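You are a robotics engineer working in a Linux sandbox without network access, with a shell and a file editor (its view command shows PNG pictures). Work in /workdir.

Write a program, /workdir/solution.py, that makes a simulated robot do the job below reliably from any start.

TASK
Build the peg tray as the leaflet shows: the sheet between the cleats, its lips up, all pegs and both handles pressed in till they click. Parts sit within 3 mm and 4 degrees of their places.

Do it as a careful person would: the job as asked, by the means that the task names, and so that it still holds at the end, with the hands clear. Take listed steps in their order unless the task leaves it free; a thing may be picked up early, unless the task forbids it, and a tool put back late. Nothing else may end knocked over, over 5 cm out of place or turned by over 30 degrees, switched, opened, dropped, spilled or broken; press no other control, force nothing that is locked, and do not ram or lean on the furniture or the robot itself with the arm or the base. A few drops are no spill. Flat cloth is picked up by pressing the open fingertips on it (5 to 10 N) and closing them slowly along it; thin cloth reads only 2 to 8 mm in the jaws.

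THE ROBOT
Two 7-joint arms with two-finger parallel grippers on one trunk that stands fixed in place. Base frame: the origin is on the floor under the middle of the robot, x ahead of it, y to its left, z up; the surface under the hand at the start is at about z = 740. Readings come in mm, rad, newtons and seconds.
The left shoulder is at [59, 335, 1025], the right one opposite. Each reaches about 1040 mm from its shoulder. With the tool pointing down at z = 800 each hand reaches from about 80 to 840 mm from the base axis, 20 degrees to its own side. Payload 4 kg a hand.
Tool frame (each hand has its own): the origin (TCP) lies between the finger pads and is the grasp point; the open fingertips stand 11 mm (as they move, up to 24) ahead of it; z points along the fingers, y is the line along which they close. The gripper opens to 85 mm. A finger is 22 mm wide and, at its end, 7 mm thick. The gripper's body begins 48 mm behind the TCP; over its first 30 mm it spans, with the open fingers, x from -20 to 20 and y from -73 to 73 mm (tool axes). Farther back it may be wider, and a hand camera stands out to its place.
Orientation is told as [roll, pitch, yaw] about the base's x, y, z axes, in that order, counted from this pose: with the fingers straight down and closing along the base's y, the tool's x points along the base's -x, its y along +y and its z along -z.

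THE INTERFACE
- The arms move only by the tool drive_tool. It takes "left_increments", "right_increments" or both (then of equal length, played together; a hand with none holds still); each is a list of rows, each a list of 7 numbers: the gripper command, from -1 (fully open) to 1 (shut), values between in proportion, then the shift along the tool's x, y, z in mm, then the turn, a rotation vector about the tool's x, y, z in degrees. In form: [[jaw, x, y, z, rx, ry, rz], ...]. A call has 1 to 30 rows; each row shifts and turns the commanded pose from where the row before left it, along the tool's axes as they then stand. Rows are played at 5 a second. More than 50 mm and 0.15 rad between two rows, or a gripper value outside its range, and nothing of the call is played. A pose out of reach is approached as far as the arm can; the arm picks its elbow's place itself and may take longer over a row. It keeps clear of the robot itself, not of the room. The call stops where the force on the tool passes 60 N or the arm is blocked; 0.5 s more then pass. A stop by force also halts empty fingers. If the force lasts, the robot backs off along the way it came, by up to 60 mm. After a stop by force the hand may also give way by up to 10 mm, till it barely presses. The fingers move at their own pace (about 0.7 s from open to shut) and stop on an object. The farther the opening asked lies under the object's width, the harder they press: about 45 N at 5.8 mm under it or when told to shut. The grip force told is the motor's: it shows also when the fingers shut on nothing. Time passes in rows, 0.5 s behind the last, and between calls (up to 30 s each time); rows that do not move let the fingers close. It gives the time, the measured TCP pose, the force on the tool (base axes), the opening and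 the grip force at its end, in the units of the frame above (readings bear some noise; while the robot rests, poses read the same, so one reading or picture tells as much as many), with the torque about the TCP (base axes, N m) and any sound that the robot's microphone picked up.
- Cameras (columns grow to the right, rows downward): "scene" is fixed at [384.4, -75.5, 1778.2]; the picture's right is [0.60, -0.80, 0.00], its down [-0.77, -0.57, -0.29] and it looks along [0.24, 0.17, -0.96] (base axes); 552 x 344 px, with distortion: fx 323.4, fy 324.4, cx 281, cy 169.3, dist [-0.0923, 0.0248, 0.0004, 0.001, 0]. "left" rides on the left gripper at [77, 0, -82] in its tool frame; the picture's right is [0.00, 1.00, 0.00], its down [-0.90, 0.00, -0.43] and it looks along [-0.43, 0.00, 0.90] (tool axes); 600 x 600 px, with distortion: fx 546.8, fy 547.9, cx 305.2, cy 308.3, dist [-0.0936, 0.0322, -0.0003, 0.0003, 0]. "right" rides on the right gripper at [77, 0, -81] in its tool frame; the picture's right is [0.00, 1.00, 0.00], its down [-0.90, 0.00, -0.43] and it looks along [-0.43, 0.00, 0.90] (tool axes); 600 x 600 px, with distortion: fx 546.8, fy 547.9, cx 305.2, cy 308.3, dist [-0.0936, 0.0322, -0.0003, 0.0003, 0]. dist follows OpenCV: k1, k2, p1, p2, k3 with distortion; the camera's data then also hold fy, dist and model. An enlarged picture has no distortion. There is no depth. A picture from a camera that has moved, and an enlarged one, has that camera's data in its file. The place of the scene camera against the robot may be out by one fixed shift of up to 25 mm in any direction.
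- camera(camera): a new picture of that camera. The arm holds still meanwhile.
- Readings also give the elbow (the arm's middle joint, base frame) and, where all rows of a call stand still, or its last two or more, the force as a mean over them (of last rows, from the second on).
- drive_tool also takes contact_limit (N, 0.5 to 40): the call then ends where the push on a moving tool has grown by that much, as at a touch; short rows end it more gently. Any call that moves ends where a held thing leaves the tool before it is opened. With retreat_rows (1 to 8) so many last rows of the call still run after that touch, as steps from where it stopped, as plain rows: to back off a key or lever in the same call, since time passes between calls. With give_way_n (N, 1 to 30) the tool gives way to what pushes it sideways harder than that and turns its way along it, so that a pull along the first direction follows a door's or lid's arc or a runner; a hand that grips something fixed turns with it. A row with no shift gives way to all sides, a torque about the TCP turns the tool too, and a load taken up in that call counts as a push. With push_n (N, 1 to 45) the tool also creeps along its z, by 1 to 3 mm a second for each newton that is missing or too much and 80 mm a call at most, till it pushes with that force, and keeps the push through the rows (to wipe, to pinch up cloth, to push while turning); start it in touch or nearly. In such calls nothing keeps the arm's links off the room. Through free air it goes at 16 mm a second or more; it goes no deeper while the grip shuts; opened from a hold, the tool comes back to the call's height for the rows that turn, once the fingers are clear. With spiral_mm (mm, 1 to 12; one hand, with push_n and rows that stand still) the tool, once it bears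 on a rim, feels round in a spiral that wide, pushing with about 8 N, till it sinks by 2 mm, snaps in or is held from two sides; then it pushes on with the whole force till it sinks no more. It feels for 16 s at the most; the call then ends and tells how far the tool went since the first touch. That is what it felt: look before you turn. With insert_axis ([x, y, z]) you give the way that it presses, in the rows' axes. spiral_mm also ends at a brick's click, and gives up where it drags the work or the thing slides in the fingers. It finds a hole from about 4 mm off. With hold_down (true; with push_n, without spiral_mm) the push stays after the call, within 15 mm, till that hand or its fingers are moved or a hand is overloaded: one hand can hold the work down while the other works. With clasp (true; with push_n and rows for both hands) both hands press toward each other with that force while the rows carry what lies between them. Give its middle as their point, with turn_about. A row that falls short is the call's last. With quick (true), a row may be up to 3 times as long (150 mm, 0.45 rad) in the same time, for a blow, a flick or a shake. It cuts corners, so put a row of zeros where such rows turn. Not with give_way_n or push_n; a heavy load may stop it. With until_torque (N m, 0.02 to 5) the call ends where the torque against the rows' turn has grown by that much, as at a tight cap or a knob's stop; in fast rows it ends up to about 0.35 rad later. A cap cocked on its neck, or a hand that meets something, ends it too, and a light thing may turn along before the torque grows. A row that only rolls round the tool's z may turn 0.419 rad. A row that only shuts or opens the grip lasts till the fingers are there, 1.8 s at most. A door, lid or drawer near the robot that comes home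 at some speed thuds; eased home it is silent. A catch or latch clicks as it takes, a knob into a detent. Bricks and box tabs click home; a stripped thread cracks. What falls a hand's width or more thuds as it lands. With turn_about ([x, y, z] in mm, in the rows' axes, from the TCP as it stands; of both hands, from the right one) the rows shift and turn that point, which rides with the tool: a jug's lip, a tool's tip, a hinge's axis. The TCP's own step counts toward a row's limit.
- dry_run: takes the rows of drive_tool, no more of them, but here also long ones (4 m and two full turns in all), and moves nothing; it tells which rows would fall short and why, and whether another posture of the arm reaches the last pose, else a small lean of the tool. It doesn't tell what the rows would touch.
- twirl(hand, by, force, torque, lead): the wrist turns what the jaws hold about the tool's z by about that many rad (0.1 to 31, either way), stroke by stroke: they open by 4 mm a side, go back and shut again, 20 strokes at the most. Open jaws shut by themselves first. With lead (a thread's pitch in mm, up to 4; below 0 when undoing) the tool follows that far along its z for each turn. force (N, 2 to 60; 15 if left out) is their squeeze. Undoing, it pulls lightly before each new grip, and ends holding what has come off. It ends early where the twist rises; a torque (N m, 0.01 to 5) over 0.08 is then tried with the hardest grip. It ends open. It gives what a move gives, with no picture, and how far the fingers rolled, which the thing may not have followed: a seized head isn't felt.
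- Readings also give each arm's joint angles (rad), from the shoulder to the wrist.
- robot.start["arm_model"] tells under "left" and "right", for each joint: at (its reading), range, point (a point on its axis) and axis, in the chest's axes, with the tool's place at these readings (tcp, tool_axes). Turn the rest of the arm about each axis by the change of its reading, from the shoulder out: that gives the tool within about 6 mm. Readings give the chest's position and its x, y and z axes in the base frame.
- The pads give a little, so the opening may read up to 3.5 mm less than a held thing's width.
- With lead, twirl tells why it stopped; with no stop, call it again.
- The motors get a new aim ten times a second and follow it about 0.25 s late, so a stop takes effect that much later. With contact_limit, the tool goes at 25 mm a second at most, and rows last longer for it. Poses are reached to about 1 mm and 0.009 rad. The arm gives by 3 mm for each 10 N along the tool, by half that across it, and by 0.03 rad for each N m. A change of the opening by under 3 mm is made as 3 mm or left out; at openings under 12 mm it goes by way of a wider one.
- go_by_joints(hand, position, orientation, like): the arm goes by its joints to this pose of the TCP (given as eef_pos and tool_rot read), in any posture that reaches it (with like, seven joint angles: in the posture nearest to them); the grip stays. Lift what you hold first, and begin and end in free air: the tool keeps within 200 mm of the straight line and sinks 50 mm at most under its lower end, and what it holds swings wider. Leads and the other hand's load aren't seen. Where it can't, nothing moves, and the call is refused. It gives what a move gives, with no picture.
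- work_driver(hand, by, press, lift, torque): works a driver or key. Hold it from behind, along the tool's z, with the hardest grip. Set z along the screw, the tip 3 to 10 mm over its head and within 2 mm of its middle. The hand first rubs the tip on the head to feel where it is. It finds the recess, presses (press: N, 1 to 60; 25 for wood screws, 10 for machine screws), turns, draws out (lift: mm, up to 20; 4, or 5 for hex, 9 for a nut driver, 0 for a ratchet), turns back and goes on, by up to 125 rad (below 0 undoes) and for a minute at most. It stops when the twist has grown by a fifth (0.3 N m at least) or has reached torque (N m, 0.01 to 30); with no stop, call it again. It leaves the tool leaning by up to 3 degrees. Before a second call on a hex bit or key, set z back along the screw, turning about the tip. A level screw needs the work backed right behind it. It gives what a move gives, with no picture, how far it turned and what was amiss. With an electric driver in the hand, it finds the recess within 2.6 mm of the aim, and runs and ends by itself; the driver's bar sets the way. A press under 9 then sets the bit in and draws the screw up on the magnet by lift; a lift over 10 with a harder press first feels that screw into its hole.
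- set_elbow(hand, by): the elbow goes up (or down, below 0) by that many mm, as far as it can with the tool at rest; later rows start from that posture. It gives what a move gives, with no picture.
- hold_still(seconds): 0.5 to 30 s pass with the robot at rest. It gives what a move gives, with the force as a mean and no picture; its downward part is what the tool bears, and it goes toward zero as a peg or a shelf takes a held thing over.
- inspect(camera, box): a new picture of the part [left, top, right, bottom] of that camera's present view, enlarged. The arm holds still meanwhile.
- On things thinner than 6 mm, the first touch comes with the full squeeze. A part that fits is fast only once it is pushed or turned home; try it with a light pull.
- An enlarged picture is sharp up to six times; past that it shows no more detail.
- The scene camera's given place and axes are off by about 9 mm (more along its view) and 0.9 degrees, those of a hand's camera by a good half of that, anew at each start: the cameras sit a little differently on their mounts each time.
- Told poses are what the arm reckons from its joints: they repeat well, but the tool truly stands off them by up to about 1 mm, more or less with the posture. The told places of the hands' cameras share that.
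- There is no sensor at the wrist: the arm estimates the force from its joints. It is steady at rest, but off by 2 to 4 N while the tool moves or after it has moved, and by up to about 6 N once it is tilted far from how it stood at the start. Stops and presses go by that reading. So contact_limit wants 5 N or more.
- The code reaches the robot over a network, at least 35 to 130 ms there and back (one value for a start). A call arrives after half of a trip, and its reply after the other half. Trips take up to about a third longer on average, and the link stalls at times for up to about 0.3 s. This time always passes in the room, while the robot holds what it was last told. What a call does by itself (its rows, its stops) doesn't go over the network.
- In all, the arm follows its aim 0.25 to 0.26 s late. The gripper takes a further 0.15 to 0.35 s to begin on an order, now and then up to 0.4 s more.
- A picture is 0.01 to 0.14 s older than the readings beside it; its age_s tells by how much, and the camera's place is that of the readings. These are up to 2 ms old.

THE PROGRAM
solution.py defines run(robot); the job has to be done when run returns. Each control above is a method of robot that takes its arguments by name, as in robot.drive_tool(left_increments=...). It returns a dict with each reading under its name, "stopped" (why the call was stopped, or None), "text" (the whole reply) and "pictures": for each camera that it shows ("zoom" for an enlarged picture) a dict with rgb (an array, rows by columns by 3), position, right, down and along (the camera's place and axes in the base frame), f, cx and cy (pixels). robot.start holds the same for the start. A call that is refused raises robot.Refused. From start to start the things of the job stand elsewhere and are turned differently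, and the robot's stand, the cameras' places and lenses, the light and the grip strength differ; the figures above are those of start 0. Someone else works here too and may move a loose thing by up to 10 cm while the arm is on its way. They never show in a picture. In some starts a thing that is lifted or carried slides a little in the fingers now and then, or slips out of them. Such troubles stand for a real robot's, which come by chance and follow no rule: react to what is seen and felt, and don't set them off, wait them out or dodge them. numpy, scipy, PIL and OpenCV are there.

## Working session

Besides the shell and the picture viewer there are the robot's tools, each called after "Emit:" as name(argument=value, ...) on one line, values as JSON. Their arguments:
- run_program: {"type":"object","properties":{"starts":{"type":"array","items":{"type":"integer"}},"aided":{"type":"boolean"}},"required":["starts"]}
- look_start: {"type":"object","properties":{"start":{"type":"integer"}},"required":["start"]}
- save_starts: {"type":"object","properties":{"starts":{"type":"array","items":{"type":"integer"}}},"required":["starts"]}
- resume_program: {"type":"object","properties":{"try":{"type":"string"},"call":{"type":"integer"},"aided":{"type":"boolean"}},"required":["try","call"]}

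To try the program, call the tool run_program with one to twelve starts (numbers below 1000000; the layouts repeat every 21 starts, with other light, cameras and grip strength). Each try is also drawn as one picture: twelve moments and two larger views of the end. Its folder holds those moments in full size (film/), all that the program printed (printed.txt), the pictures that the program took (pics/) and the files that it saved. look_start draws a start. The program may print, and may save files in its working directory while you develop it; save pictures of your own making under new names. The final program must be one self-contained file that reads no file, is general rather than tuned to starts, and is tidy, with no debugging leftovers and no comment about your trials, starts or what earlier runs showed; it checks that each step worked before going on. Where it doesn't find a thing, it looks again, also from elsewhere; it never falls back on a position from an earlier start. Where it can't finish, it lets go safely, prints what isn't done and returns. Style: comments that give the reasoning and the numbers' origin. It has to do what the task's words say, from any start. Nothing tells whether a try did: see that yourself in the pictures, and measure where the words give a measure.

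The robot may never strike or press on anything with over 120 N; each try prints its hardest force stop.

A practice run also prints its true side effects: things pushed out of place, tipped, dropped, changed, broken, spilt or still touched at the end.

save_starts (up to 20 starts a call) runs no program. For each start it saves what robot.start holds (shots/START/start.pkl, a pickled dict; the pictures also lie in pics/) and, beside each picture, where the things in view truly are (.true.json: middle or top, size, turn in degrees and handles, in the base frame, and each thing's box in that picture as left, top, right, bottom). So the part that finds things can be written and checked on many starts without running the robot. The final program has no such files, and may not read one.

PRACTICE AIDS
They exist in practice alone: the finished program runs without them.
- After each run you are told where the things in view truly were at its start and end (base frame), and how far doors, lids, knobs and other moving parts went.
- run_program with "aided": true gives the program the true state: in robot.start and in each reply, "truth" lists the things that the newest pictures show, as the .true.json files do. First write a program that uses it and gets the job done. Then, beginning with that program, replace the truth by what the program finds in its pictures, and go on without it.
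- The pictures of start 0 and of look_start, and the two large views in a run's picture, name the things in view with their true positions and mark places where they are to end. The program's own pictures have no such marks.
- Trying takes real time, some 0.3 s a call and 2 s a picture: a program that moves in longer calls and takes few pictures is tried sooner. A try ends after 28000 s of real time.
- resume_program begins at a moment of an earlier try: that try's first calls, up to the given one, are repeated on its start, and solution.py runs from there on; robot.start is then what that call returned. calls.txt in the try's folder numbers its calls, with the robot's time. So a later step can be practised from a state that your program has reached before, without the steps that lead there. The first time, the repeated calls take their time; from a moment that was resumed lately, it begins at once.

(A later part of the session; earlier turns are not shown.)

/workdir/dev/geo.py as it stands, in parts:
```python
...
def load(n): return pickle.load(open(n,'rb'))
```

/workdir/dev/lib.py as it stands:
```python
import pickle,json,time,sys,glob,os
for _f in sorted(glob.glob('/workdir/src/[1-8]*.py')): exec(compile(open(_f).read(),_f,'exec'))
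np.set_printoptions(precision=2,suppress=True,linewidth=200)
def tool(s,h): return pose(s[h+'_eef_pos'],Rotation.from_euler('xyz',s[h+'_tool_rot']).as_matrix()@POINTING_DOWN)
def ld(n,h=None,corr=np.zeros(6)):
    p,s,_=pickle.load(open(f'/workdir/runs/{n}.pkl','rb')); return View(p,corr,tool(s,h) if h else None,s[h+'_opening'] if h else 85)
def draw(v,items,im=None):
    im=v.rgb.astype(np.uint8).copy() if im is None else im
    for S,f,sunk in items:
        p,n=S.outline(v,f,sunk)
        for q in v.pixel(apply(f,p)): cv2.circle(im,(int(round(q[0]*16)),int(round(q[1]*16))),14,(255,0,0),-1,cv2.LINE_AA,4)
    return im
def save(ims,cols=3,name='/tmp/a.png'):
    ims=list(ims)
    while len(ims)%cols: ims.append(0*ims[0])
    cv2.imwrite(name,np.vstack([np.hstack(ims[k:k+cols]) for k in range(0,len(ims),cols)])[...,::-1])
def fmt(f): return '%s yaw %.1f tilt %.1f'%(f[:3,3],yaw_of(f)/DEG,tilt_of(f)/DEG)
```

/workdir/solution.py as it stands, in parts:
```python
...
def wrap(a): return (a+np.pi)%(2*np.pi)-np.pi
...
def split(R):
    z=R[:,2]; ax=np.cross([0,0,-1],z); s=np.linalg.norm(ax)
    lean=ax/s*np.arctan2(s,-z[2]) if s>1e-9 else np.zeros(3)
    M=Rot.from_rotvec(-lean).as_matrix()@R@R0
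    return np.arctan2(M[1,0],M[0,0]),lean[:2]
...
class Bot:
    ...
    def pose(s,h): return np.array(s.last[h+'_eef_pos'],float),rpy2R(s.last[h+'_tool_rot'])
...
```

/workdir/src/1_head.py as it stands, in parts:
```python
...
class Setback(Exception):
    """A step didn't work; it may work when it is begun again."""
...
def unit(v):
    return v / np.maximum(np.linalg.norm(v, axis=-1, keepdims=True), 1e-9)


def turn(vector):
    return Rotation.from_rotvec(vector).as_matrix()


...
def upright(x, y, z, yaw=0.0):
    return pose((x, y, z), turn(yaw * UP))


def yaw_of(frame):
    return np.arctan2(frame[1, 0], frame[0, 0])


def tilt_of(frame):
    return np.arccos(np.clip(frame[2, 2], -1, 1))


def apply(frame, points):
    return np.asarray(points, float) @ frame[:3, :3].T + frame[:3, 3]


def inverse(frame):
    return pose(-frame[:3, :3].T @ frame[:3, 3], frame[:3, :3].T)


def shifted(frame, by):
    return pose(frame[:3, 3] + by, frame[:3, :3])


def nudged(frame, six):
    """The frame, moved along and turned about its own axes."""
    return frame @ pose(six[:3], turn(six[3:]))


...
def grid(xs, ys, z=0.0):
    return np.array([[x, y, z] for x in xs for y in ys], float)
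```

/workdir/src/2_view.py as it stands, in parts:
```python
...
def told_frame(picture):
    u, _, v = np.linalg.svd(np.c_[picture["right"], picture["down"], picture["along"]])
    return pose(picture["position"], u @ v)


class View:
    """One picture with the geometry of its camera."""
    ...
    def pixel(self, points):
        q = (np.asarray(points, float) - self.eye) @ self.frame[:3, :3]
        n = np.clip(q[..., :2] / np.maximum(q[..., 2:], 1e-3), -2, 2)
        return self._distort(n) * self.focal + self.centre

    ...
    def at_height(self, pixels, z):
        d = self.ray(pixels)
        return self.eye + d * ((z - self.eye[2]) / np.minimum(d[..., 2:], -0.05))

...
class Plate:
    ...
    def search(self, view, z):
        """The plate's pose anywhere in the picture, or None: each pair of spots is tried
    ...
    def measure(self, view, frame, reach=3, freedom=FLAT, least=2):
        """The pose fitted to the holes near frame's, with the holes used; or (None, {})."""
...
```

View /tmp/a.png

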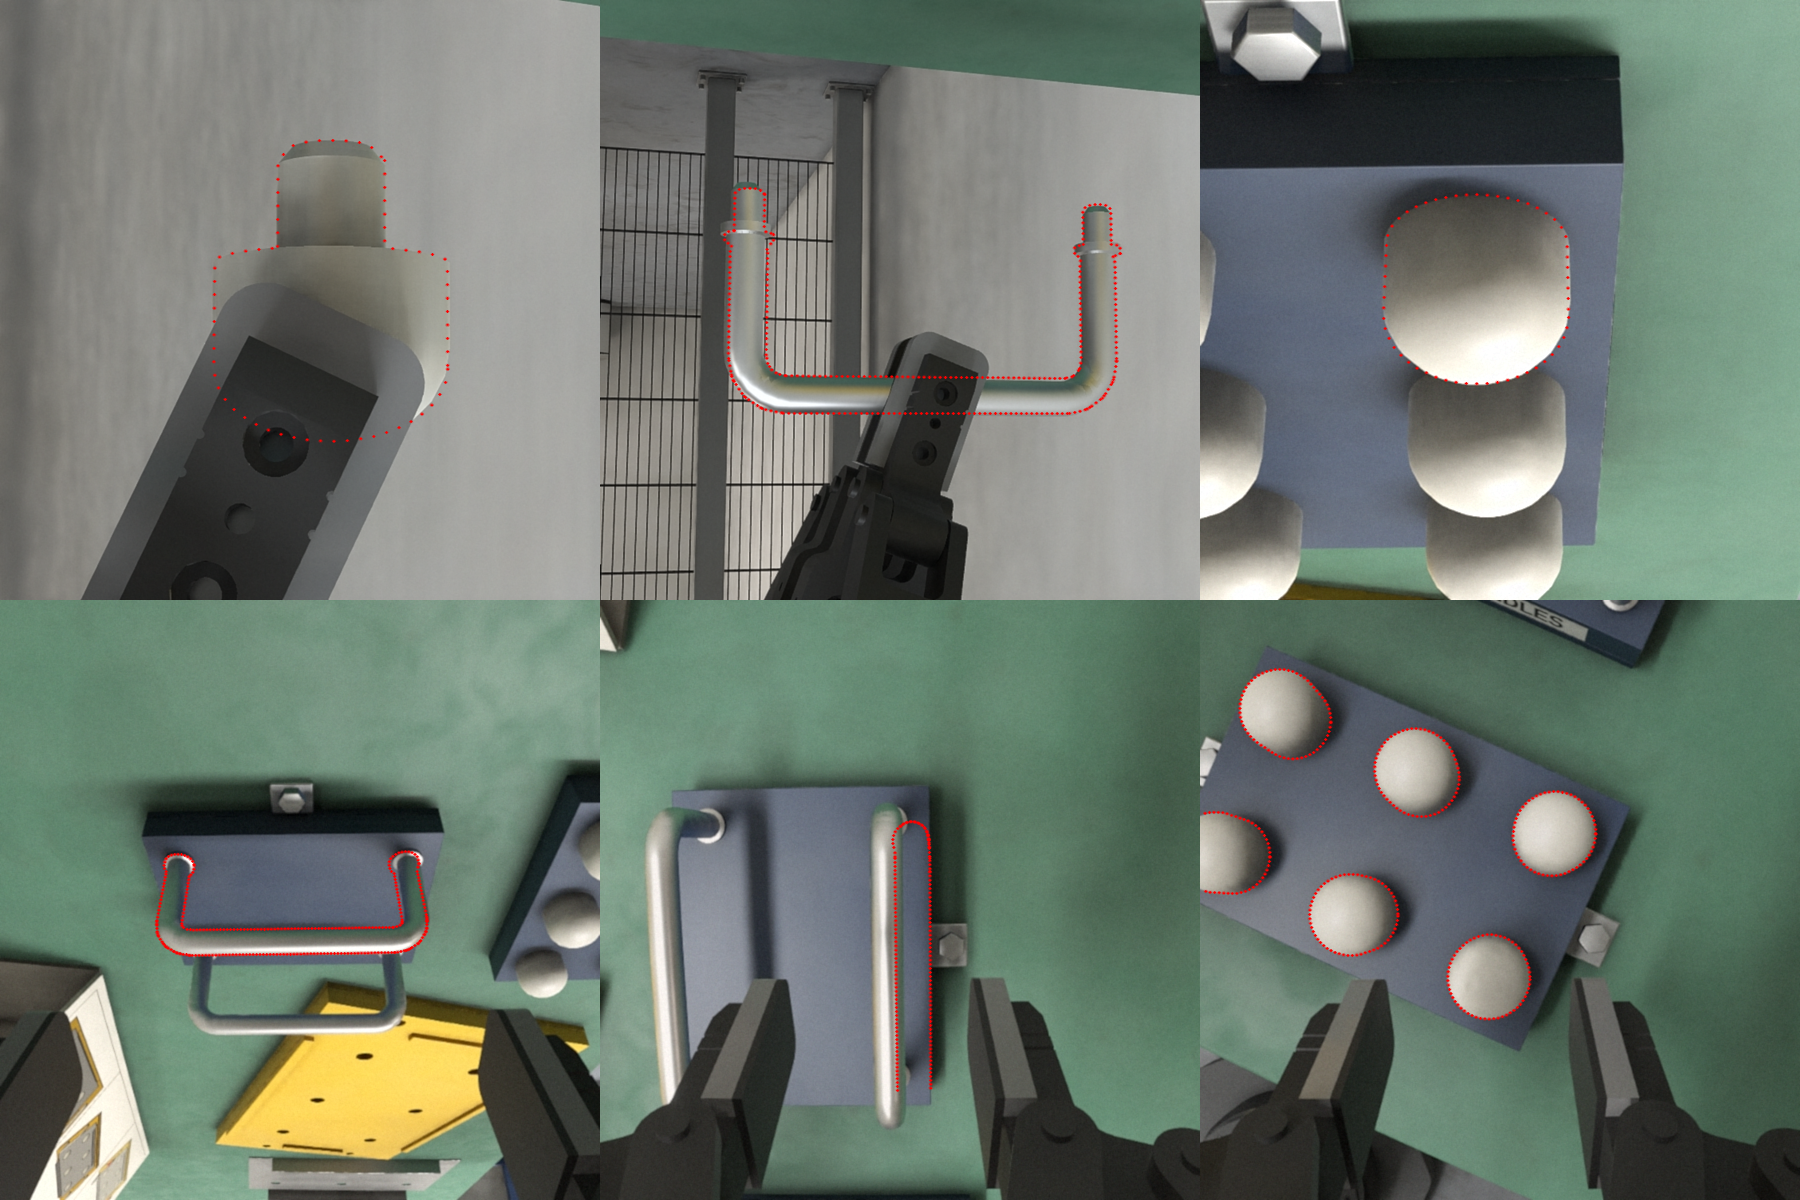

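```bash
cd /workdir/src; cat > 4_arm.py <<'EOF'
# ---------------------------------------------------------------- arms

def attitude(yaw, lean):
    """Tool axes: pointing down, turned by yaw, then tipped by the level rotation vector lean."""
    return turn([lean[0], lean[1], 0]) @ turn(yaw * UP) @ POINTING_DOWN


def yaw_and_lean(axes):
    about = np.cross(-UP, axes[:, 2])
    lean = unit(about) * np.arctan2(np.linalg.norm(about), -axes[2, 2])
    return yaw_of(turn(-lean) @ axes @ POINTING_DOWN), lean[:2]


def leaning(heading, angle):
    """The lean that points the fingers that way."""
    return angle * np.array([np.sin(heading), -np.cos(heading)])


class Arm:
    """One arm with its hand and camera. Rows are relative, so it keeps track of its aim."""

    def __init__(self, cell, name):
        self.cell, self.robot, self.name = cell, cell.robot, name
        self.shoulder = SHOULDER[name]
        self.side = 1 if name == "left" else -1
        self.aim, self.aim_checks = self.tool, 9
        self.jaw = 1 - 2 * min(self.opening, 85) / 85
        self.mount = inverse(self.tool) @ told_frame(self.robot.start["pictures"][name])
        self.mount_error = np.zeros(6)

    def reading(self, key):
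        return self.cell.reply[f"{self.name}_{key}"]

    @property
    def tool(self):
        axes = Rotation.from_euler("xyz", self.reading("tool_rot")).as_matrix() @ POINTING_DOWN
        return pose(self.reading("eef_pos"), axes)

    @property
    def opening(self):
        return self.reading("opening")

    def look(self):
        picture = self.robot.camera(camera=self.name)["pictures"][self.name]
        return self.view_of(picture)

    def view_of(self, picture):
        return View(picture, self.mount_error, told_frame(picture) @ inverse(self.mount), self.opening)

    def bearing(self, point):
        return np.arctan2(*(point - self.shoulder)[1::-1])

    @staticmethod
    def wrist(tool):
        return tool[:3, 3] - WRIST_BACK * tool[:3, 2]

    def stretch(self, tool):
        return np.linalg.norm(self.wrist(tool) - self.shoulder)

    def twist(self, tool):
        """The hand's turn from the middle of the last joint's range, where the camera
        is on the side away from the shoulder. The joint ends at 175 degrees either way."""
        return wrap(yaw_and_lean(tool[:3, :3])[0] - self.bearing(self.wrist(tool)) - np.pi)

    def reaches(self, *tools):
        return all(self.stretch(t) <= ARM_REACH and abs(self.twist(t)) < 145 * DEG for t in tools)

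    def outward(self, point, lean, twist=0.0):
        """Tool axes with the fingers leaning away from the shoulder, toward that point."""
        bearing = self.bearing(point)
        return attitude(bearing + np.pi + twist, leaning(bearing, lean))

    def viewpoint(self, point, distance, lean=CAMERA_LEAN, twist=0.0):
        """A tool pose with that point in the picture's middle, leaning more where it has to."""
        for more in np.arange(0, 40, 3) * DEG:
            axes = self.outward(point, lean + more, twist)
            eye = point - distance * (axes @ self.mount[:3, 2])
            tool = pose(eye - axes @ self.mount[:3, 3], axes)
            if self.stretch(tool) < ARM_REACH - 15:
                break
        return tool

    def path(self, goals, step):
        """Poses a row apart from the aim through the goals, eased at each leg's ends.
        The hand turns the way round that keeps the last joint within its range."""
        joint = -self.side * self.reading("joint angles")[6]
        start, poses = self.aim, []
        twist = joint + wrap(self.twist(start) - joint)
        for goal in goals:
            (yaw, lean), (end_yaw, end_lean) = yaw_and_lean(start[:3, :3]), yaw_and_lean(goal[:3, :3])
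            swing = self.bearing(self.wrist(goal)) - self.bearing(self.wrist(start))
            by = swing + self.twist(goal) - twist
            if abs(wrap(by)) < 10 * DEG and abs(twist + wrap(by) - swing) < 200 * DEG:
                by = wrap(by)
            way = goal[:3, 3] - start[:3, 3]
            # A row takes 50 mm and 0.15 rad at most; slow moves turn slowly too.
            full = max(np.linalg.norm(way) / step,
                       np.hypot(by, np.linalg.norm(end_lean - lean)) / min(0.14, 0.004 * step))
            count = int(np.ceil(full + 1.0))
            pace = np.minimum(1, 0.5 * np.minimum(np.arange(count) + 1, count - np.arange(count)))
            for s in np.cumsum(pace) / pace.sum():
                poses.append(pose(start[:3, 3] + s * way, attitude(yaw + s * by, lean + s * (end_lean - lean))))
            start, twist = goal, twist + by - swing
        return poses

    def rows(self, poses):
        rows = []
        for a, b in zip([self.aim] + poses, poses):
            move = inverse(a) @ b
            spin = Rotation.from_matrix(move[:3, :3]).as_rotvec(degrees=True)
            rows.append([float(v) for v in (self.jaw, *move[:3, 3], *spin)])
        return rows

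    def drive(self, poses, **options):
        """Plays the poses, 30 to a call; False where the arm was stopped on the way."""
        for first in range(0, len(poses), 30):
            some = poses[first:first + 30]
            reply = self.cell.note(self.robot.drive_tool(**{f"{self.name}_increments": self.rows(some)}, **options))
            short = "out of reach" in reply["text"]
            if reply["stopped"] or short or "push_n" in options:
                self.aim, self.aim_checks = self.tool, 1
                if short:
                    raise Setback(f"the {self.name} arm can't reach there")
                return not reply["stopped"]
            self.aim = some[-1]
        return True

    def go(self, *goals, step=45.0):
        """Moves through free air and comes to rest."""
        poses = self.path(goals, step)
        if not self.drive(poses + poses[-1:]):
            raise Setback(f"the {self.name} arm met something on its way")
        # After a stop the aim is known only from one reading. The arm comes to rest about
        # 0.5 mm to any side of its aim, so the mean of the next readings tells it better.
        if gap(self.aim, self.tool)[0] > 3:
            self.aim, self.aim_checks = self.tool, 1
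        elif self.aim_checks < 6:
            self.aim_checks += 1
            off = inverse(self.aim) @ self.tool
            self.aim = nudged(self.aim, np.r_[off[:3, 3], Rotation.from_matrix(off[:3, :3]).as_rotvec()]
                              / self.aim_checks)

    def feel(self, goal, limit=8.0, step=3.0):
        """Moves slowly toward the goal; True where it touched something first."""
        return not self.drive(self.path([goal], step), contact_limit=limit)

    def set_jaws(self, opening):
        self.jaw = 1 - 2 * opening / 85
        self.drive([self.aim])

    def lifted(self, z):
        """The aim, raised straight up to z at least, as far as the arm reaches."""
        rise = max(z - self.aim[2, 3], 0.0)
        while rise > 0 and self.stretch(shifted(self.aim, rise * UP)) > ARM_REACH + 14:
            rise -= 5
        return shifted(self.aim, max(rise, 0.0) * UP)

    def travel(self, goal, z=TABLE_Z + 130, step=45.0):
        """Goes to the goal with the TCP at z or higher; at the default, the empty
        fingers pass 40 mm over the handles."""
        legs = [self.lifted(z)] if self.aim[2, 3] < z - 1 else []
        if goal[2, 3] < z - 1:
            legs.append(shifted(goal, (z - goal[2, 3]) * UP))
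        self.go(*legs, goal, step=step)

    def park(self):
        """Out to its own side, clear of the other arm and of the work."""
        bearing = self.side * 30 * DEG
        point = np.r_[self.shoulder[:2] + 560 * np.array([np.cos(bearing), np.sin(bearing)]), TABLE_Z + 270]
        goal = pose(point, self.outward(point, 10 * DEG))
        if gap(self.aim, goal)[0] > 10:
            self.travel(goal)


EOF
cat > 5_cell.py <<'EOF'
# ---------------------------------------------------------------- the job

def nearest_turn(frame, like):
    """The frame, or the same turned by half a turn, whichever is more like the other."""
    return frame if frame[:3, 0] @ like[:3, 0] >= 0 else frame @ upright(0, 0, 0, np.pi)


class Cell:
    def __init__(self, robot):
        self.robot, self.reply = robot, robot.start
        self.left, self.right = Arm(self, "left"), Arm(self, "right")
        self.board = None
        self.clicks = 0

    def note(self, reply):
        self.reply = reply
        self.clicks += reply["text"].count("click")
        return reply

    def other(self, arm):
        return self.right if arm is self.left else self.left

    def places(self, arm, first=None):
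        """Where to look for a thing: where it is expected, then all over the arm's part of the table."""
        around = grid((690, 600, 820), arm.side * np.array([180, 500, -100, 700]), TABLE_Z)
        if first is None:
            return list(around)
        return [first] + sorted(around, key=lambda p: np.linalg.norm(p - first))

    def find_plate(self, arm, plate, heights, expected):
        """Seeks the board or the sheet, and measures it from straight above."""
        for point in self.places(arm, expected):
            arm.travel(arm.viewpoint(point, 440))
            for _ in range(3):
                view = arm.look()
                found = [f for f in (plate.search(view, z) for z in heights) if f is not None]
                if not found:
                    break
                if np.linalg.norm(found[0][:2, 3] - point[:2]) < 60:
                    return found[0], view
                point = found[0][:3, 3]
                arm.travel(arm.viewpoint(point, 440))
        raise Setback("the board isn't to be seen" if plate is BOARD else "the sheet isn't to be seen")

    def keep_board(self, frame):
        """The board keeps the sense that it was first given, so its holes keep their numbers."""
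        self.board = frame if self.board is None else nearest_turn(frame, self.board)
        return self.board

    def find_board(self, arm):
        frame, view = self.find_plate(arm, BOARD, [BOARD_Z], None if self.board is None else self.board[:3, 3])
        self.keep_board(frame)
        return view

    def calibrate(self, arm):
        """Finds how the hand camera really sits (some 5 mm and half a degree off) from
        views of the bare board's holes with the hand turned and leaned in different ways."""
        self.other(arm).park()
        view = self.find_board(arm)
        views, start = [view], self.board
        for distance, lean, twist in ((360, 20, -80), (340, 42, 0), (360, 20, 80), (230, 25, 0)):
            arm.travel(arm.viewpoint(start[:3, 3], distance, lean * DEG, twist * DEG))
            views.append(arm.look())
        sightings = []
        for view in views:
            frame = BOARD.search(view, BOARD_Z)
            if frame is None or gap(nearest_turn(frame, start), start)[0] > 30:
                raise Setback("the board wasn't where it had been")
            sightings.append(BOARD.measure(view, nearest_turn(frame, start), 5)[1])
        if sum(len(seen) >= 4 for seen in sightings) < 4:
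            raise Setback("too few of the board's holes were seen")
        # Spreads from the task: the mount's error, and that of each told pose; holes are found to 0.2 px.
        mount, told = np.repeat([4.0, 0.4 * DEG], 3), np.repeat([0.5, 0.08 * DEG], 3)

        def misses(x):
            board, out = nudged(start, x[6:12] * FLAT), []
            for view, seen, slip in zip(views, sightings, x[12:].reshape(-1, 6)):
                view.frame = nudged(view.told, x[:6] * mount + slip * told)
                out += [(view.pixel(apply(board, BOARD.holes[i])) - px) / 0.2 for i, px in seen.items()]
            return np.r_[np.concatenate(out), x]

        fit = least_squares(misses, np.zeros(12 + 6 * len(views)), method="lm")
        if abs(fit.x[12:]).max() > 4.5:
            raise Setback("the views of the board don't agree")
        arm.mount_error = fit.x[:6] * mount
        self.keep_board(nudged(start, fit.x[6:12] * FLAT))
        dbg("calibrated", arm.name, arm.mount_error[:3], arm.mount_error[3:] / DEG, "slip", abs(fit.x[12:]).max(), "rms", fit.fun[:-len(fit.x)].std() * 0.2, [len(s) for s in sightings], self.board)


EOF
cat > ../dev/dbg.py <<'EOF'
np.set_printoptions(precision=2,suppress=True,linewidth=200)
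def dbg(*a):
    def f(x):
        if isinstance(x,np.ndarray) and x.shape==(4,4): return '<%s y%.1f t%.1f>'%(np.round(x[:3,3],1),yaw_of(x)/DEG,min(tilt_of(x),np.pi-tilt_of(x))/DEG)
        if isinstance(x,float): return '%.2f'%x
        return str(x)
    print(*map(f,a))
def show(arm,t=''):
    r=arm.cell.reply
    dbg('  ',t,arm.name[0],r['time_s'],arm.tool,'aim-err',arm.tool[:3,3]-arm.aim[:3,3],'F',arm.reading('contact_force'),'o',arm.opening,[l[:150] for l in r['text'].split('\n') if not l.startswith(('left_','right_','chest','time_s')) and 'joints allow' not in l] or '')
def truth(cell,name):
    print('   truth',[(t['centre'],t['yaw'],t['tilt'],t['foot_top_z']) for t in cell.reply.get('truth',[]) if name in t['name']])
EOF
cat > ../dev/mk.sh <<'EOF'
#!/bin/bash
# usage: mk.sh [experiment.py]
cd /workdir; cat src/[1-8]*.py dev/dbg.py ${1:-src/9_run.py} > solution.py; python3 -m py_compile solution.py
EOF
chmod +x ../dev/mk.sh
cat > ../dev/e1.py <<'EOF'
def run(robot):
    c=Cell(robot)
    c.calibrate(c.right); c.calibrate(c.left)
    a=c.left
    pegs=[(555,-52),(555,-100),(555,-148),(605,-52),(605,-100),(605,-148)]
    for k,(xy,off) in enumerate(zip(pegs,[(0,0),(1.5,0),(0,1.5),(2.5,0),(0,2.5)])):
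        a.set_jaws(38) if a.opening>40 else None
        P=upright(*xy,STAND_Z); ax=a.outward(P[:3,3],CAMERA_LEAN)
        T=pose(P[:3,3]+7.5*UP-FINGERTIP*ax[:,2],ax)
        a.travel(shifted(T,-55*ax[:,2]),z=840)
        v=a.look(); P,q=PEG.fit([v],P,np.array([9,9,1e-3,1e-6,1e-6,1e-6]),5,True); dbg('peg',P,q)
        T=pose(P[:3,3]+7.5*UP-FINGERTIP*ax[:,2],ax)
        a.go(shifted(T,25*UP),T,step=20); show(a,'at')
        a.set_jaws(0); show(a,'shut'); G=inverse(a.tool)@P
        a.go(shifted(a.aim,25*UP),step=10)
        H=apply(c.board,PEG_HOLES[k]); 
        ax2=a.outward(H,CAMERA_LEAN); T=pose(H-ax2@G[:3,3],ax2)
        a.travel(shifted(T,-70*ax2[:,2]),z=850)
        v=a.look()
        P2,q=PEG.fit([v],v.tool@G,np.array([3,3,1,1e-6,1e-6,1e-6]),3,True); dbg('held',(inverse(v.tool)@P2)[:3,3]-G[:3,3],q)
        G=inverse(v.tool)@P2
        px=rim(v,c.board,PEG_HOLES[k],PEG_HOLE_R,3); H2=v.at_height(px,BOARD_Z); dbg('hole',H2-H)
        T=pose(H2-ax2@G[:3,3]+ax2@[off[0],off[1],0]*[1,1,0],ax2)
        a.go(shifted(T,18*UP),step=20); show(a,'over')
        for z in (13,11,9,6,3,0,-2,-4,-6,-8,-10):
            ok=a.drive(a.path([shifted(T,z*UP)],2)+[shifted(T,z*UP)]*2); show(a,'z%d h=%.1f'%(z,a.tool[2,3]-T[2,3]))
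            if a.reading('contact_force')[2]>30 or 'click' in c.reply['text']: break
        a.go(shifted(a.aim,3*UP)); show(a,'relax h=%.1f'%(a.tool[2,3]-T[2,3]))
        a.set_jaws(38); truth(c,'board')
        a.go(shifted(a.aim,40*UP))
    a.travel(a.viewpoint(c.board[:3,3],350,45*DEG)); a.look()
EOF
../dev/mk.sh dev/e1.py
```

```text
(no output)
```

Emit:
run_program(starts=[0], aided=true)

```text
start 0: the program crashed; ended at 74 s after 28 calls; force stops 0; side effects: none; picture: runs/007_start0/film.png
truly, at the start (base frame, mm): tray board middle [682.0, 187.0, 750.0], turned -110.0 degrees; facing sheet middle [685.0, 534.0, 749.0], turned 174.0 degrees; locating peg middle [555.0, -52.0, 761.0], turned -90.0 degrees; locating peg middle [555.0, -100.0, 761.0], turned -90.0 degrees; locating peg middle [555.0, -148.0, 761.0], turned -90.0 degrees; locating peg middle [605.0, -52.0, 761.0], turned -90.0 degrees; locating peg middle [605.0, -100.0, 761.0], turned -90.0 degrees; locating peg middle [605.0, -148.0, 761.0], turned -90.0 degrees; carrying handle middle [740.0, -65.0, 775.0], turned -90.0 degrees; carrying handle middle [740.0, -135.0, 775.0], turned -90.0 degrees
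truly, at the end (base frame, mm): tray board middle [682.0, 187.0, 750.0], turned -110.0 degrees; facing sheet middle [685.0, 534.0, 749.0], turned 174.0 degrees; locating peg middle [555.0, -52.0, 761.0], turned -90.0 degrees; locating peg middle [555.0, -100.0, 761.0], turned -90.0 degrees; locating peg middle [555.0, -148.0, 761.0], turned -90.0 degrees; locating peg middle [605.0, -52.0, 761.0], turned -90.0 degrees; locating peg middle [605.0, -100.0, 761.0], turned -90.0 degrees; locating peg middle [605.0, -148.0, 761.0], turned -90.0 degrees; carrying handle middle [740.0, -65.0, 775.0], turned -90.0 degrees; carrying handle middle [740.0, -135.0, 775.0], turned -90.0 degrees; leaflet middle [993.0, 166.0, 873.0], turned -100.0 degrees
calibrated right [6.69 0.14 5.06] [-0.67 -0.4   0.5 ] slip 0.60 rms 0.05 [10, 10, 8, 9, 5] <[682.6 187.  756. ] y69.7 t0.0>
Traceback (most recent call last):
  File "solution.py", line 747, in run
    c.calibrate(c.right); c.calibrate(c.left)
                          ~~~~~~~~~~~^^^^^^^^
  File "solution.py", line 711, in calibrate
    raise Setback("the board wasn't where it had been")
<run_path>.Setback: the board wasn't where it had been
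```

```bash
cd /workdir/dev; cat >> lib.py <<'EOF'
def run_dir(n): return sorted(glob.glob('/workdir/runs/%03d_*'%n))[0]
def pics(n,h=''): return sorted(f[:-4] for f in glob.glob(run_dir(n)+'/pics/*%s*.png'%h))
def lp(f,corr=np.zeros(6),opening=85):
    p=json.load(open(f+'.json')); p['rgb']=cv2.imread(f+'.png')[...,::-1].copy()
    h=f.split('_')[-1]; t=None
    if h in('left','right'):
        m=pose([77,0,-81.5],np.array([[0,1,0],[-.9026,0,-.4305],[-.4305,0,.9026]]).T); t=told_frame(p)@inverse(m)
    return View(p,corr,t,opening)
def sheetpics(fs,cols=4,size=400):
    ims=[]
    for f in fs:
        im=cv2.resize(cv2.imread(f+'.png')[...,::-1],(size,size),interpolation=cv2.INTER_AREA).copy(); cv2.putText(im,os.path.basename(f),(5,20),0,.6,(255,0,255),2); ims.append(im)
    save(ims,cols)
EOF
python3 - <<'EOF'
from lib import *
fs=pics(7,'left')[1:]
for f in fs:
    v=lp(f); b=BOARD.search(v,BOARD_Z); print(f[-12:],None if b is None else fmt(b))
sheetpics(fs,5,300)
EOF
```

```text
ics/026_left [677.8  185.33 756.  ] yaw -110.6 tilt 0.0
ics/029_left [679.49 187.85 756.  ] yaw -110.5 tilt 0.0
ics/031_left [677.8  185.74 756.  ] yaw 69.4 tilt 0.0
ics/034_left [682.01 184.18 756.  ] yaw -110.8 tilt 0.0
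ics/036_left None
```

View /tmp/a.png

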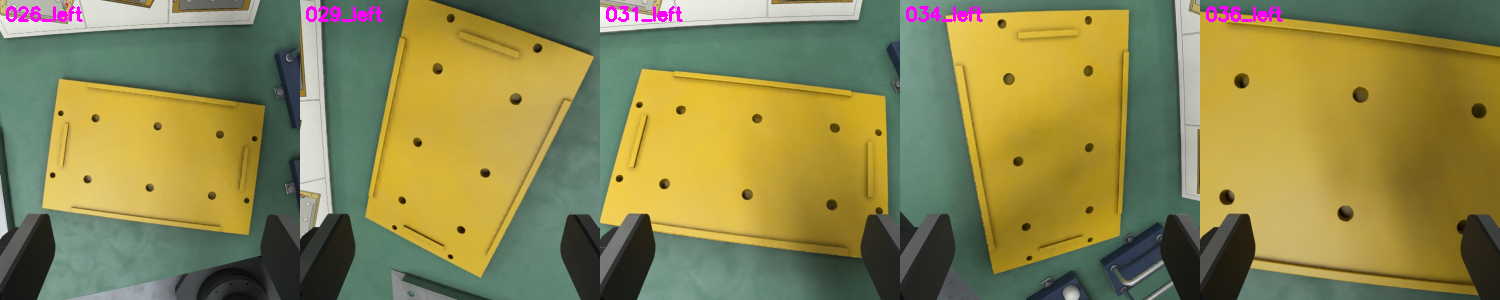

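```bash
cd /workdir; python3 - <<'EOF'
s=open('src/5_cell.py').read()
old=s[s.index("        sightings = []\n"):s.index("        if sum(len(seen)")]
s=s.replace(old,"        sightings = [BOARD.measure(view, start, 15)[1] for view in views]\n")
open('src/5_cell.py','w').write(s)
EOF
dev/mk.sh dev/e1.py; wc -l solution.py
```

```text
770 solution.py
```

Emit:
run_program(starts=[0], aided=true)

```text
start 0: the program ran to its end; ended at 241 s after 141 calls; force stops 0; side effects: none; picture: runs/008_start0/film.png
truly, at the start (base frame, mm): tray board middle [682.0, 187.0, 750.0], turned -110.0 degrees; facing sheet middle [685.0, 534.0, 749.0], turned 174.0 degrees; locating peg middle [555.0, -52.0, 761.0], turned -90.0 degrees; locating peg middle [555.0, -100.0, 761.0], turned -90.0 degrees; locating peg middle [555.0, -148.0, 761.0], turned -90.0 degrees; locating peg middle [605.0, -52.0, 761.0], turned -90.0 degrees; locating peg middle [605.0, -100.0, 761.0], turned -90.0 degrees; locating peg middle [605.0, -148.0, 761.0], turned -90.0 degrees; carrying handle middle [740.0, -65.0, 775.0], turned -90.0 degrees; carrying handle middle [740.0, -135.0, 775.0], turned -90.0 degrees
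truly, at the end (base frame, mm): tray board middle [684.0, 187.0, 750.0], turned -110.0 degrees; facing sheet middle [685.0, 534.0, 749.0], turned 174.0 degrees; locating peg middle [696.0, 76.0, 761.0], turned -74.0 degrees; locating peg middle [609.0, 107.0, 772.0], turned -71.0 degrees; locating peg middle [725.0, 175.0, 767.0], turned -64.0 degrees; locating peg middle [626.0, 215.0, 769.0], turned -113.0 degrees; locating peg middle [760.0, 269.0, 767.0], turned -67.0 degrees; locating peg middle [605.0, -148.0, 761.0], turned -90.0 degrees; carrying handle middle [740.0, -65.0, 775.0], turned -90.0 degrees; carrying handle middle [740.0, -135.0, 775.0], turned -90.0 degrees; leaflet middle [993.0, 166.0, 873.0], turned -100.0 degrees
aim-err [ 0.59 -0.44 11.68] F [-4.5, -0.5, 19.1] o 25.50 
   z-4 h=9.7 l 194.70 <[631.2 203.2 797.1] y-12.8 t26.3> aim-err [ 0.69 -0.44 13.68] F [-5.6, -0.1, 22.1] o 25.50 
   z-6 h=9.7 l 196.10 <[631.4 203.1 797.1] y-12.8 t26.4> aim-err [ 0.89 -0.54 15.68] F [-6.8, 0.3, 25.2] o 25.50 
   z-8 h=9.8 l 197.70 <[632.2 203.1 797.2] y-12.8 t26.6> aim-err [ 1.69 -0.54 17.78] F [-7.2, 0.1, 27.6] o 25.50 
   z-10 h=9.8 l 199.10 <[632.6 202.9 797.2] y-12.7 t26.8> aim-err [ 2.09 -0.74 19.78] F [-7.9, 0.4, 30.2] o 25.50 
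   relax h=9.9 l 200.30 <[633.2 203.1 797.3] y-12.7 t26.7> aim-err [0. 0. 0.] F [-5.6, -0.2, 25.4] o 25.50 
   truth [([684.0, 187.0, 750.0], -110.0, 0, [740.0, 760.0])]
peg <[ 603.8 -101.1  758. ] y-0.0 t0.0> 1.00
   at l 209.20 <[595.8 -95.1 786.8] y-38.8 t25.2> aim-err [-0.07 -0.23  0.06] F [1.4, 0.6, 1.3] o 38.00 
   shut l 210.60 <[595.8 -95.1 786.9] y-38.8 t25.2> aim-err [-0.07 -0.23  0.16] F [1.4, 0.5, 1.4] o 25.10 
held [-2.13  0.73  2.26] 1.00
hole [ 1.2  -0.57 -0.  ]
   over l 217.70 <[754.3 260.7 804.9] y-5.8 t25.5> aim-err [-0.26  0.14 -0.75] F [-0.2, 0.4, -1.8] o 25.10 
   z13 h=12.6 l 219.50 <[754.6 260.7 800.4] y-5.8 t25.5> aim-err [-0.02  0.17 -0.4 ] F [0.2, 0.1, -0.3] o 25.10 
   z11 h=10.2 l 220.90 <[755.  260.7 798. ] y-5.8 t25.5> aim-err [ 0.38  0.17 -0.8 ] F [-1.2, 0.0, 0.4] o 25.10 
   z9 h=9.9 l 222.30 <[755.4 260.6 797.7] y-5.8 t25.6> aim-err [0.78 0.07 0.9 ] F [-0.7, -0.1, 2.7] o 25.10 
   z6 h=9.8 l 223.90 <[755.6 260.7 797.6] y-5.8 t25.6> aim-err [0.98 0.17 3.8 ] F [-2.3, 0.0, 5.8] o 25.10 
   z3 h=9.7 l 225.50 <[756.  260.6 797.5] y-5.7 t25.9> aim-err [1.38 0.07 6.7 ] F [-1.7, 0.3, 8.7] o 25.10 
   z0 h=9.7 l 227.10 <[756.1 260.6 797.5] y-5.7 t26.0> aim-err [1.48 0.07 9.7 ] F [-3.5, 0.7, 12.5] o 25.10 
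   z-2 h=9.8 l 228.50 <[756.1 260.5 797.6] y-5.8 t26.1> aim-err [ 1.48 -0.03 11.8 ] F [-4.9, 0.8, 15.1] o 25.10 
   z-4 h=9.7 l 229.90 <[756.5 260.5 797.5] y-5.8 t26.2> aim-err [ 1.88 -0.03 13.7 ] F [-6.2, 0.9, 17.4] o 25.10 
   z-6 h=9.7 l 231.30 <[757.4 260.6 797.5] y-5.7 t26.4> aim-err [ 2.78  0.07 15.7 ] F [-6.0, 1.3, 20.0] o 25.10 
   z-8 h=9.7 l 232.80 <[757.5 260.6 797.5] y-5.8 t26.6> aim-err [ 2.88  0.07 17.7 ] F [-6.2, 1.3, 22.3] o 25.10 
   z-10 h=9.6 l 234.20 <[757.6 260.6 797.4] y-5.8 t26.7> aim-err [ 2.98  0.07 19.6 ] F [-7.3, 1.5, 24.7] o 25.10 
   relax h=9.7 l 235.30 <[757.8 260.6 797.5] y-5.8 t26.6> aim-err [0. 0. 0.] F [-5.6, 1.2, 20.8] o 25.10 
   truth [([684.0, 187.0, 750.0], -110.0, 0, [740.0, 760.0])]
```

```bash
cd /workdir; cut -c1-200 runs/008_start0/printed.txt | head -64
```

```text
calibrated right [6.66 0.14 5.06] [-0.67 -0.41  0.52] slip 0.63 rms 0.05 [10, 10, 8, 9, 5] <[682.5 187.1 756. ] y69.7 t0.0>
calibrated left [-2.19  0.19  6.49] [0.5  0.09 0.01] slip 0.68 rms 0.07 [10, 10, 9, 10, 4] <[681.7 186.  756. ] y69.4 t0.0>
peg <[554. -53. 758.] y0.0 t0.0> 1.00
   at l 74.70 <[546.6 -46.8 786.5] y-38.0 t25.3> aim-err [ 0.57  0.01 -0.21] F [1.2, -0.7, 0.4] o 38.00 
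   shut l 76.10 <[546.5 -46.7 786.5] y-38.0 t25.3> aim-err [ 0.47  0.11 -0.21] F [1.2, -0.8, 0.3] o 25.10 
held [-2.3  -0.02  2.17] 1.00
hole [ 0.46  0.32 -0.  ]
   over l 82.20 <[684.3  79.4 805. ] y-22.3 t25.4> aim-err [-0.47  0.31 -0.42] F [1.2, -2.1, -0.8] o 25.10 
   z13 h=13.1 l 84.00 <[684.4  79.3 800.5] y-22.3 t25.4> aim-err [-0.37  0.21  0.08] F [0.8, -2.8, -0.8] o 25.10 
   z11 h=10.6 l 85.40 <[684.7  79.  798. ] y-22.3 t25.4> aim-err [-0.07 -0.09 -0.42] F [-0.6, -2.3, -1.0] o 25.10 
   z9 h=9.6 l 86.80 <[684.5  79.  797. ] y-22.3 t25.4> aim-err [-0.27 -0.09  0.58] F [-0.1, -1.1, 2.3] o 25.10 
   z6 h=8.3 l 88.40 <[684.6  79.  795.7] y-22.3 t25.5> aim-err [-0.17 -0.09  2.28] F [-0.3, -0.5, 3.8] o 25.10 
   z3 h=5.4 l 90.00 <[684.4  78.8 792.8] y-22.3 t25.5> aim-err [-0.37 -0.29  2.38] F [-0.4, -0.6, 4.4] o 25.10 
   z0 h=4.9 l 91.60 <[684.4  78.8 792.3] y-22.3 t25.6> aim-err [-0.37 -0.29  4.88] F [-1.9, 0.1, 7.6] o 25.10 
   z-2 h=4.3 l 93.00 <[684.7  79.  791.7] y-22.3 t25.6> aim-err [-0.07 -0.09  6.28] F [-2.9, 0.6, 10.0] o 25.10 
   z-4 h=3.9 l 94.40 <[684.7  79.  791.3] y-22.3 t25.7> aim-err [-0.07 -0.09  7.88] F [-3.6, 0.9, 11.4] o 25.10 
   z-6 h=3.2 l 95.80 <[684.9  78.7 790.6] y-22.3 t25.8> aim-err [ 0.13 -0.39  9.18] F [-4.6, 1.4, 13.8] o 25.10 
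   z-8 h=-1.6 l 97.20 <[685.   78.8 785.8] y-22.3 t25.7> aim-err [ 0.23 -0.29  6.38] F [-3.3, 1.2, 11.1] o 25.10 ['heard: snap']
   z-10 h=-2.0 l 98.60 <[685.1  78.7 785.4] y-22.3 t25.7> aim-err [ 0.33 -0.39  7.98] F [-4.2, 1.5, 13.1] o 25.10 
   relax h=-2.0 l 99.80 <[685.2  78.7 785.4] y-22.3 t25.7> aim-err [0. 0. 0.] F [-2.2, 0.8, 9.0] o 25.10 
   truth [([683.0, 187.0, 750.0], -110.0, 0, [740.0, 760.0])]
peg <[ 554.1 -101.   758. ] y-0.0 t0.0> 1.00
   at l 107.60 <[546.7 -94.7 786.7] y-41.2 t25.7> aim-err [ 0.14 -0.23 -0.01] F [0.6, -1.8, 1.0] o 37.60 
   shut l 108.80 <[546.7 -94.7 786.8] y-41.2 t25.7> aim-err [ 0.14 -0.23  0.09] F [0.6, -1.7, 1.0] o 25.10 
held [-2.39  0.49  1.92] 0.70
hole [ 1.23 -1.19 -0.  ]
   over l 115.10 <[595.7 111.5 805.4] y-22.5 t25.3> aim-err [ 0.11 -0.06 -0.17] F [1.2, -0.4, -0.6] o 25.10 
   z13 h=13.1 l 116.90 <[596.  111.2 800.7] y-22.5 t25.3> aim-err [ 0.43 -0.38  0.1 ] F [0.4, 0.2, -1.4] o 25.10 
   z11 h=11.0 l 118.30 <[596.1 111.3 798.6] y-22.5 t25.3> aim-err [ 0.53 -0.28 -0.  ] F [1.9, -1.1, -1.4] o 25.10 
   z9 h=10.7 l 119.70 <[596.3 111.2 798.3] y-22.5 t25.3> aim-err [ 0.73 -0.38  1.7 ] F [1.2, -0.7, 0.8] o 25.10 
   z6 h=10.6 l 121.30 <[596.3 111.1 798.2] y-22.6 t25.8> aim-err [ 0.73 -0.48  4.6 ] F [-0.5, -0.7, 5.6] o 25.10 
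   z3 h=10.3 l 122.80 <[596.6 110.9 797.9] y-22.6 t25.9> aim-err [ 1.03 -0.68  7.3 ] F [-2.0, -0.5, 10.5] o 25.10 
   z0 h=10.3 l 124.50 <[596.6 110.8 797.9] y-22.6 t26.0> aim-err [ 1.03 -0.78 10.3 ] F [-4.0, 0.3, 15.4] o 25.10 
   z-2 h=10.3 l 125.80 <[596.8 110.8 797.9] y-22.6 t26.1> aim-err [ 1.23 -0.78 12.3 ] F [-5.2, 0.7, 18.4] o 25.10 
   z-4 h=10.3 l 127.20 <[597.  110.6 797.9] y-22.6 t26.2> aim-err [ 1.43 -0.98 14.3 ] F [-6.4, 1.1, 21.5] o 25.10 
   z-6 h=10.3 l 128.70 <[597.4 110.8 797.9] y-22.6 t26.3> aim-err [ 1.83 -0.78 16.3 ] F [-7.4, 1.8, 24.4] o 25.10 
   z-8 h=10.2 l 130.10 <[597.8 110.7 797.8] y-22.6 t26.5> aim-err [ 2.23 -0.88 18.2 ] F [-7.3, 1.9, 27.1] o 25.10 
   z-10 h=10.3 l 131.50 <[598.3 110.5 797.9] y-22.6 t26.6> aim-err [ 2.73 -1.08 20.3 ] F [-8.3, 2.4, 29.9] o 25.10 
   relax h=10.3 l 132.70 <[598.5 110.4 797.9] y-22.6 t26.5> aim-err [0. 0. 0.] F [-6.3, 1.6, 25.2] o 25.10 
   truth [([683.0, 187.0, 750.0], -110.0, 0, [740.0, 760.0])]
peg <[ 553.9 -148.8  758. ] y-0.0 t0.0> 1.00
   at l 140.80 <[ 546.8 -142.   787.2] y-44.4 t25.6> aim-err [ 0.13 -0.17  0.33] F [1.9, -1.7, 0.7] o 37.60 
   shut l 142.20 <[ 546.7 -142.   787.3] y-44.4 t25.6> aim-err [ 0.03 -0.17  0.43] F [1.8, -1.6, 0.8] o 24.70 
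held [-1.96  0.44  2.2 ] 1.00
hole [ 1.24 -0.57 -0.  ]
   over l 149.10 <[719.5 169.3 805.8] y-14.0 t25.6> aim-err [-0.2   0.12 -0.3 ] F [2.1, -1.2, -0.1] o 24.70 
   z13 h=12.6 l 150.80 <[719.6 169.2 800.8] y-14.0 t25.5> aim-err [-0.14  0.04 -0.35] F [2.0, 2.3, 0.7] o 24.70 
   z11 h=10.7 l 152.20 <[719.7 169.2 798.9] y-14.0 t25.5> aim-err [-0.04  0.04 -0.25] F [1.0, 0.0, 0.7] o 24.70 
   z9 h=10.0 l 153.70 <[719.9 168.9 798.2] y-14.0 t25.7> aim-err [ 0.16 -0.26  1.05] F [1.4, -0.1, 3.7] o 24.70 
   z6 h=10.0 l 155.20 <[720.1 168.8 798.2] y-14.0 t25.7> aim-err [ 0.36 -0.36  4.05] F [-0.3, 0.3, 7.4] o 24.70 
   z3 h=10.0 l 156.80 <[720.7 168.9 798.2] y-14.0 t25.9> aim-err [ 0.96 -0.26  7.05] F [-1.9, 0.1, 11.0] o 24.70 
   z0 h=10.0 l 158.40 <[721.1 168.8 798.2] y-14.0 t26.0> aim-err [ 1.36 -0.36 10.05] F [-3.6, 0.5, 14.8] o 24.70 
   z-2 h=10.0 l 159.80 <[721.2 168.8 798.2] y-14.0 t26.2> aim-err [ 1.46 -0.36 12.05] F [-4.1, 1.4, 17.1] o 24.70 
   z-4 h=10.0 l 161.20 <[721.6 168.6 798.2] y-14.0 t26.2> aim-err [ 1.86 -0.56 14.05] F [-5.0, 1.7, 19.8] o 24.70 
   z-6 h=9.9 l 162.60 <[722.1 168.4 798.1] y-14.0 t26.3> aim-err [ 2.36 -0.76 15.95] F [-6.0, 2.0, 22.2] o 24.70 
   z-8 h=9.8 l 164.00 <[722.3 168.3 798. ] y-14.0 t26.5> aim-err [ 2.56 -0.86 17.85] F [-6.7, 1.6, 24.5] o 24.70 
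   z-10 h=9.8 l 165.40 <[722.6 168.2 798. ] y-14.0 t26.6> aim-err [ 2.86 -0.96 19.85] F [-7.7, 2.0, 27.1] o 24.70 
   relax h=9.8 l 166.60 <[722.7 168.2 798. ] y-14.0 t26.6> aim-err [0. 0. 0.] F [-5.0, 1.9, 22.7] o 24.70 
   truth [([684.0, 187.0, 750.0], -110.0, 0, [740.0, 760.0])]
peg <[604.  -53.1 758. ] y-0.0 t0.0> 1.00
   at l 174.90 <[595.7 -47.3 786.1] y-35.5 t25.6> aim-err [-0.02 -0.03 -0.41] F [0.0, -2.7, -0.6] o 38.40 
   shut l 176.10 <[595.9 -47.1 786.3] y-35.5 t25.6> aim-err [ 0.18  0.17 -0.21] F [0.0, -2.7, -0.5] o 25.50 
held [-2.34  0.1   2.32] 0.86
hole [ 1.1  -1.44 -0.  ]
```

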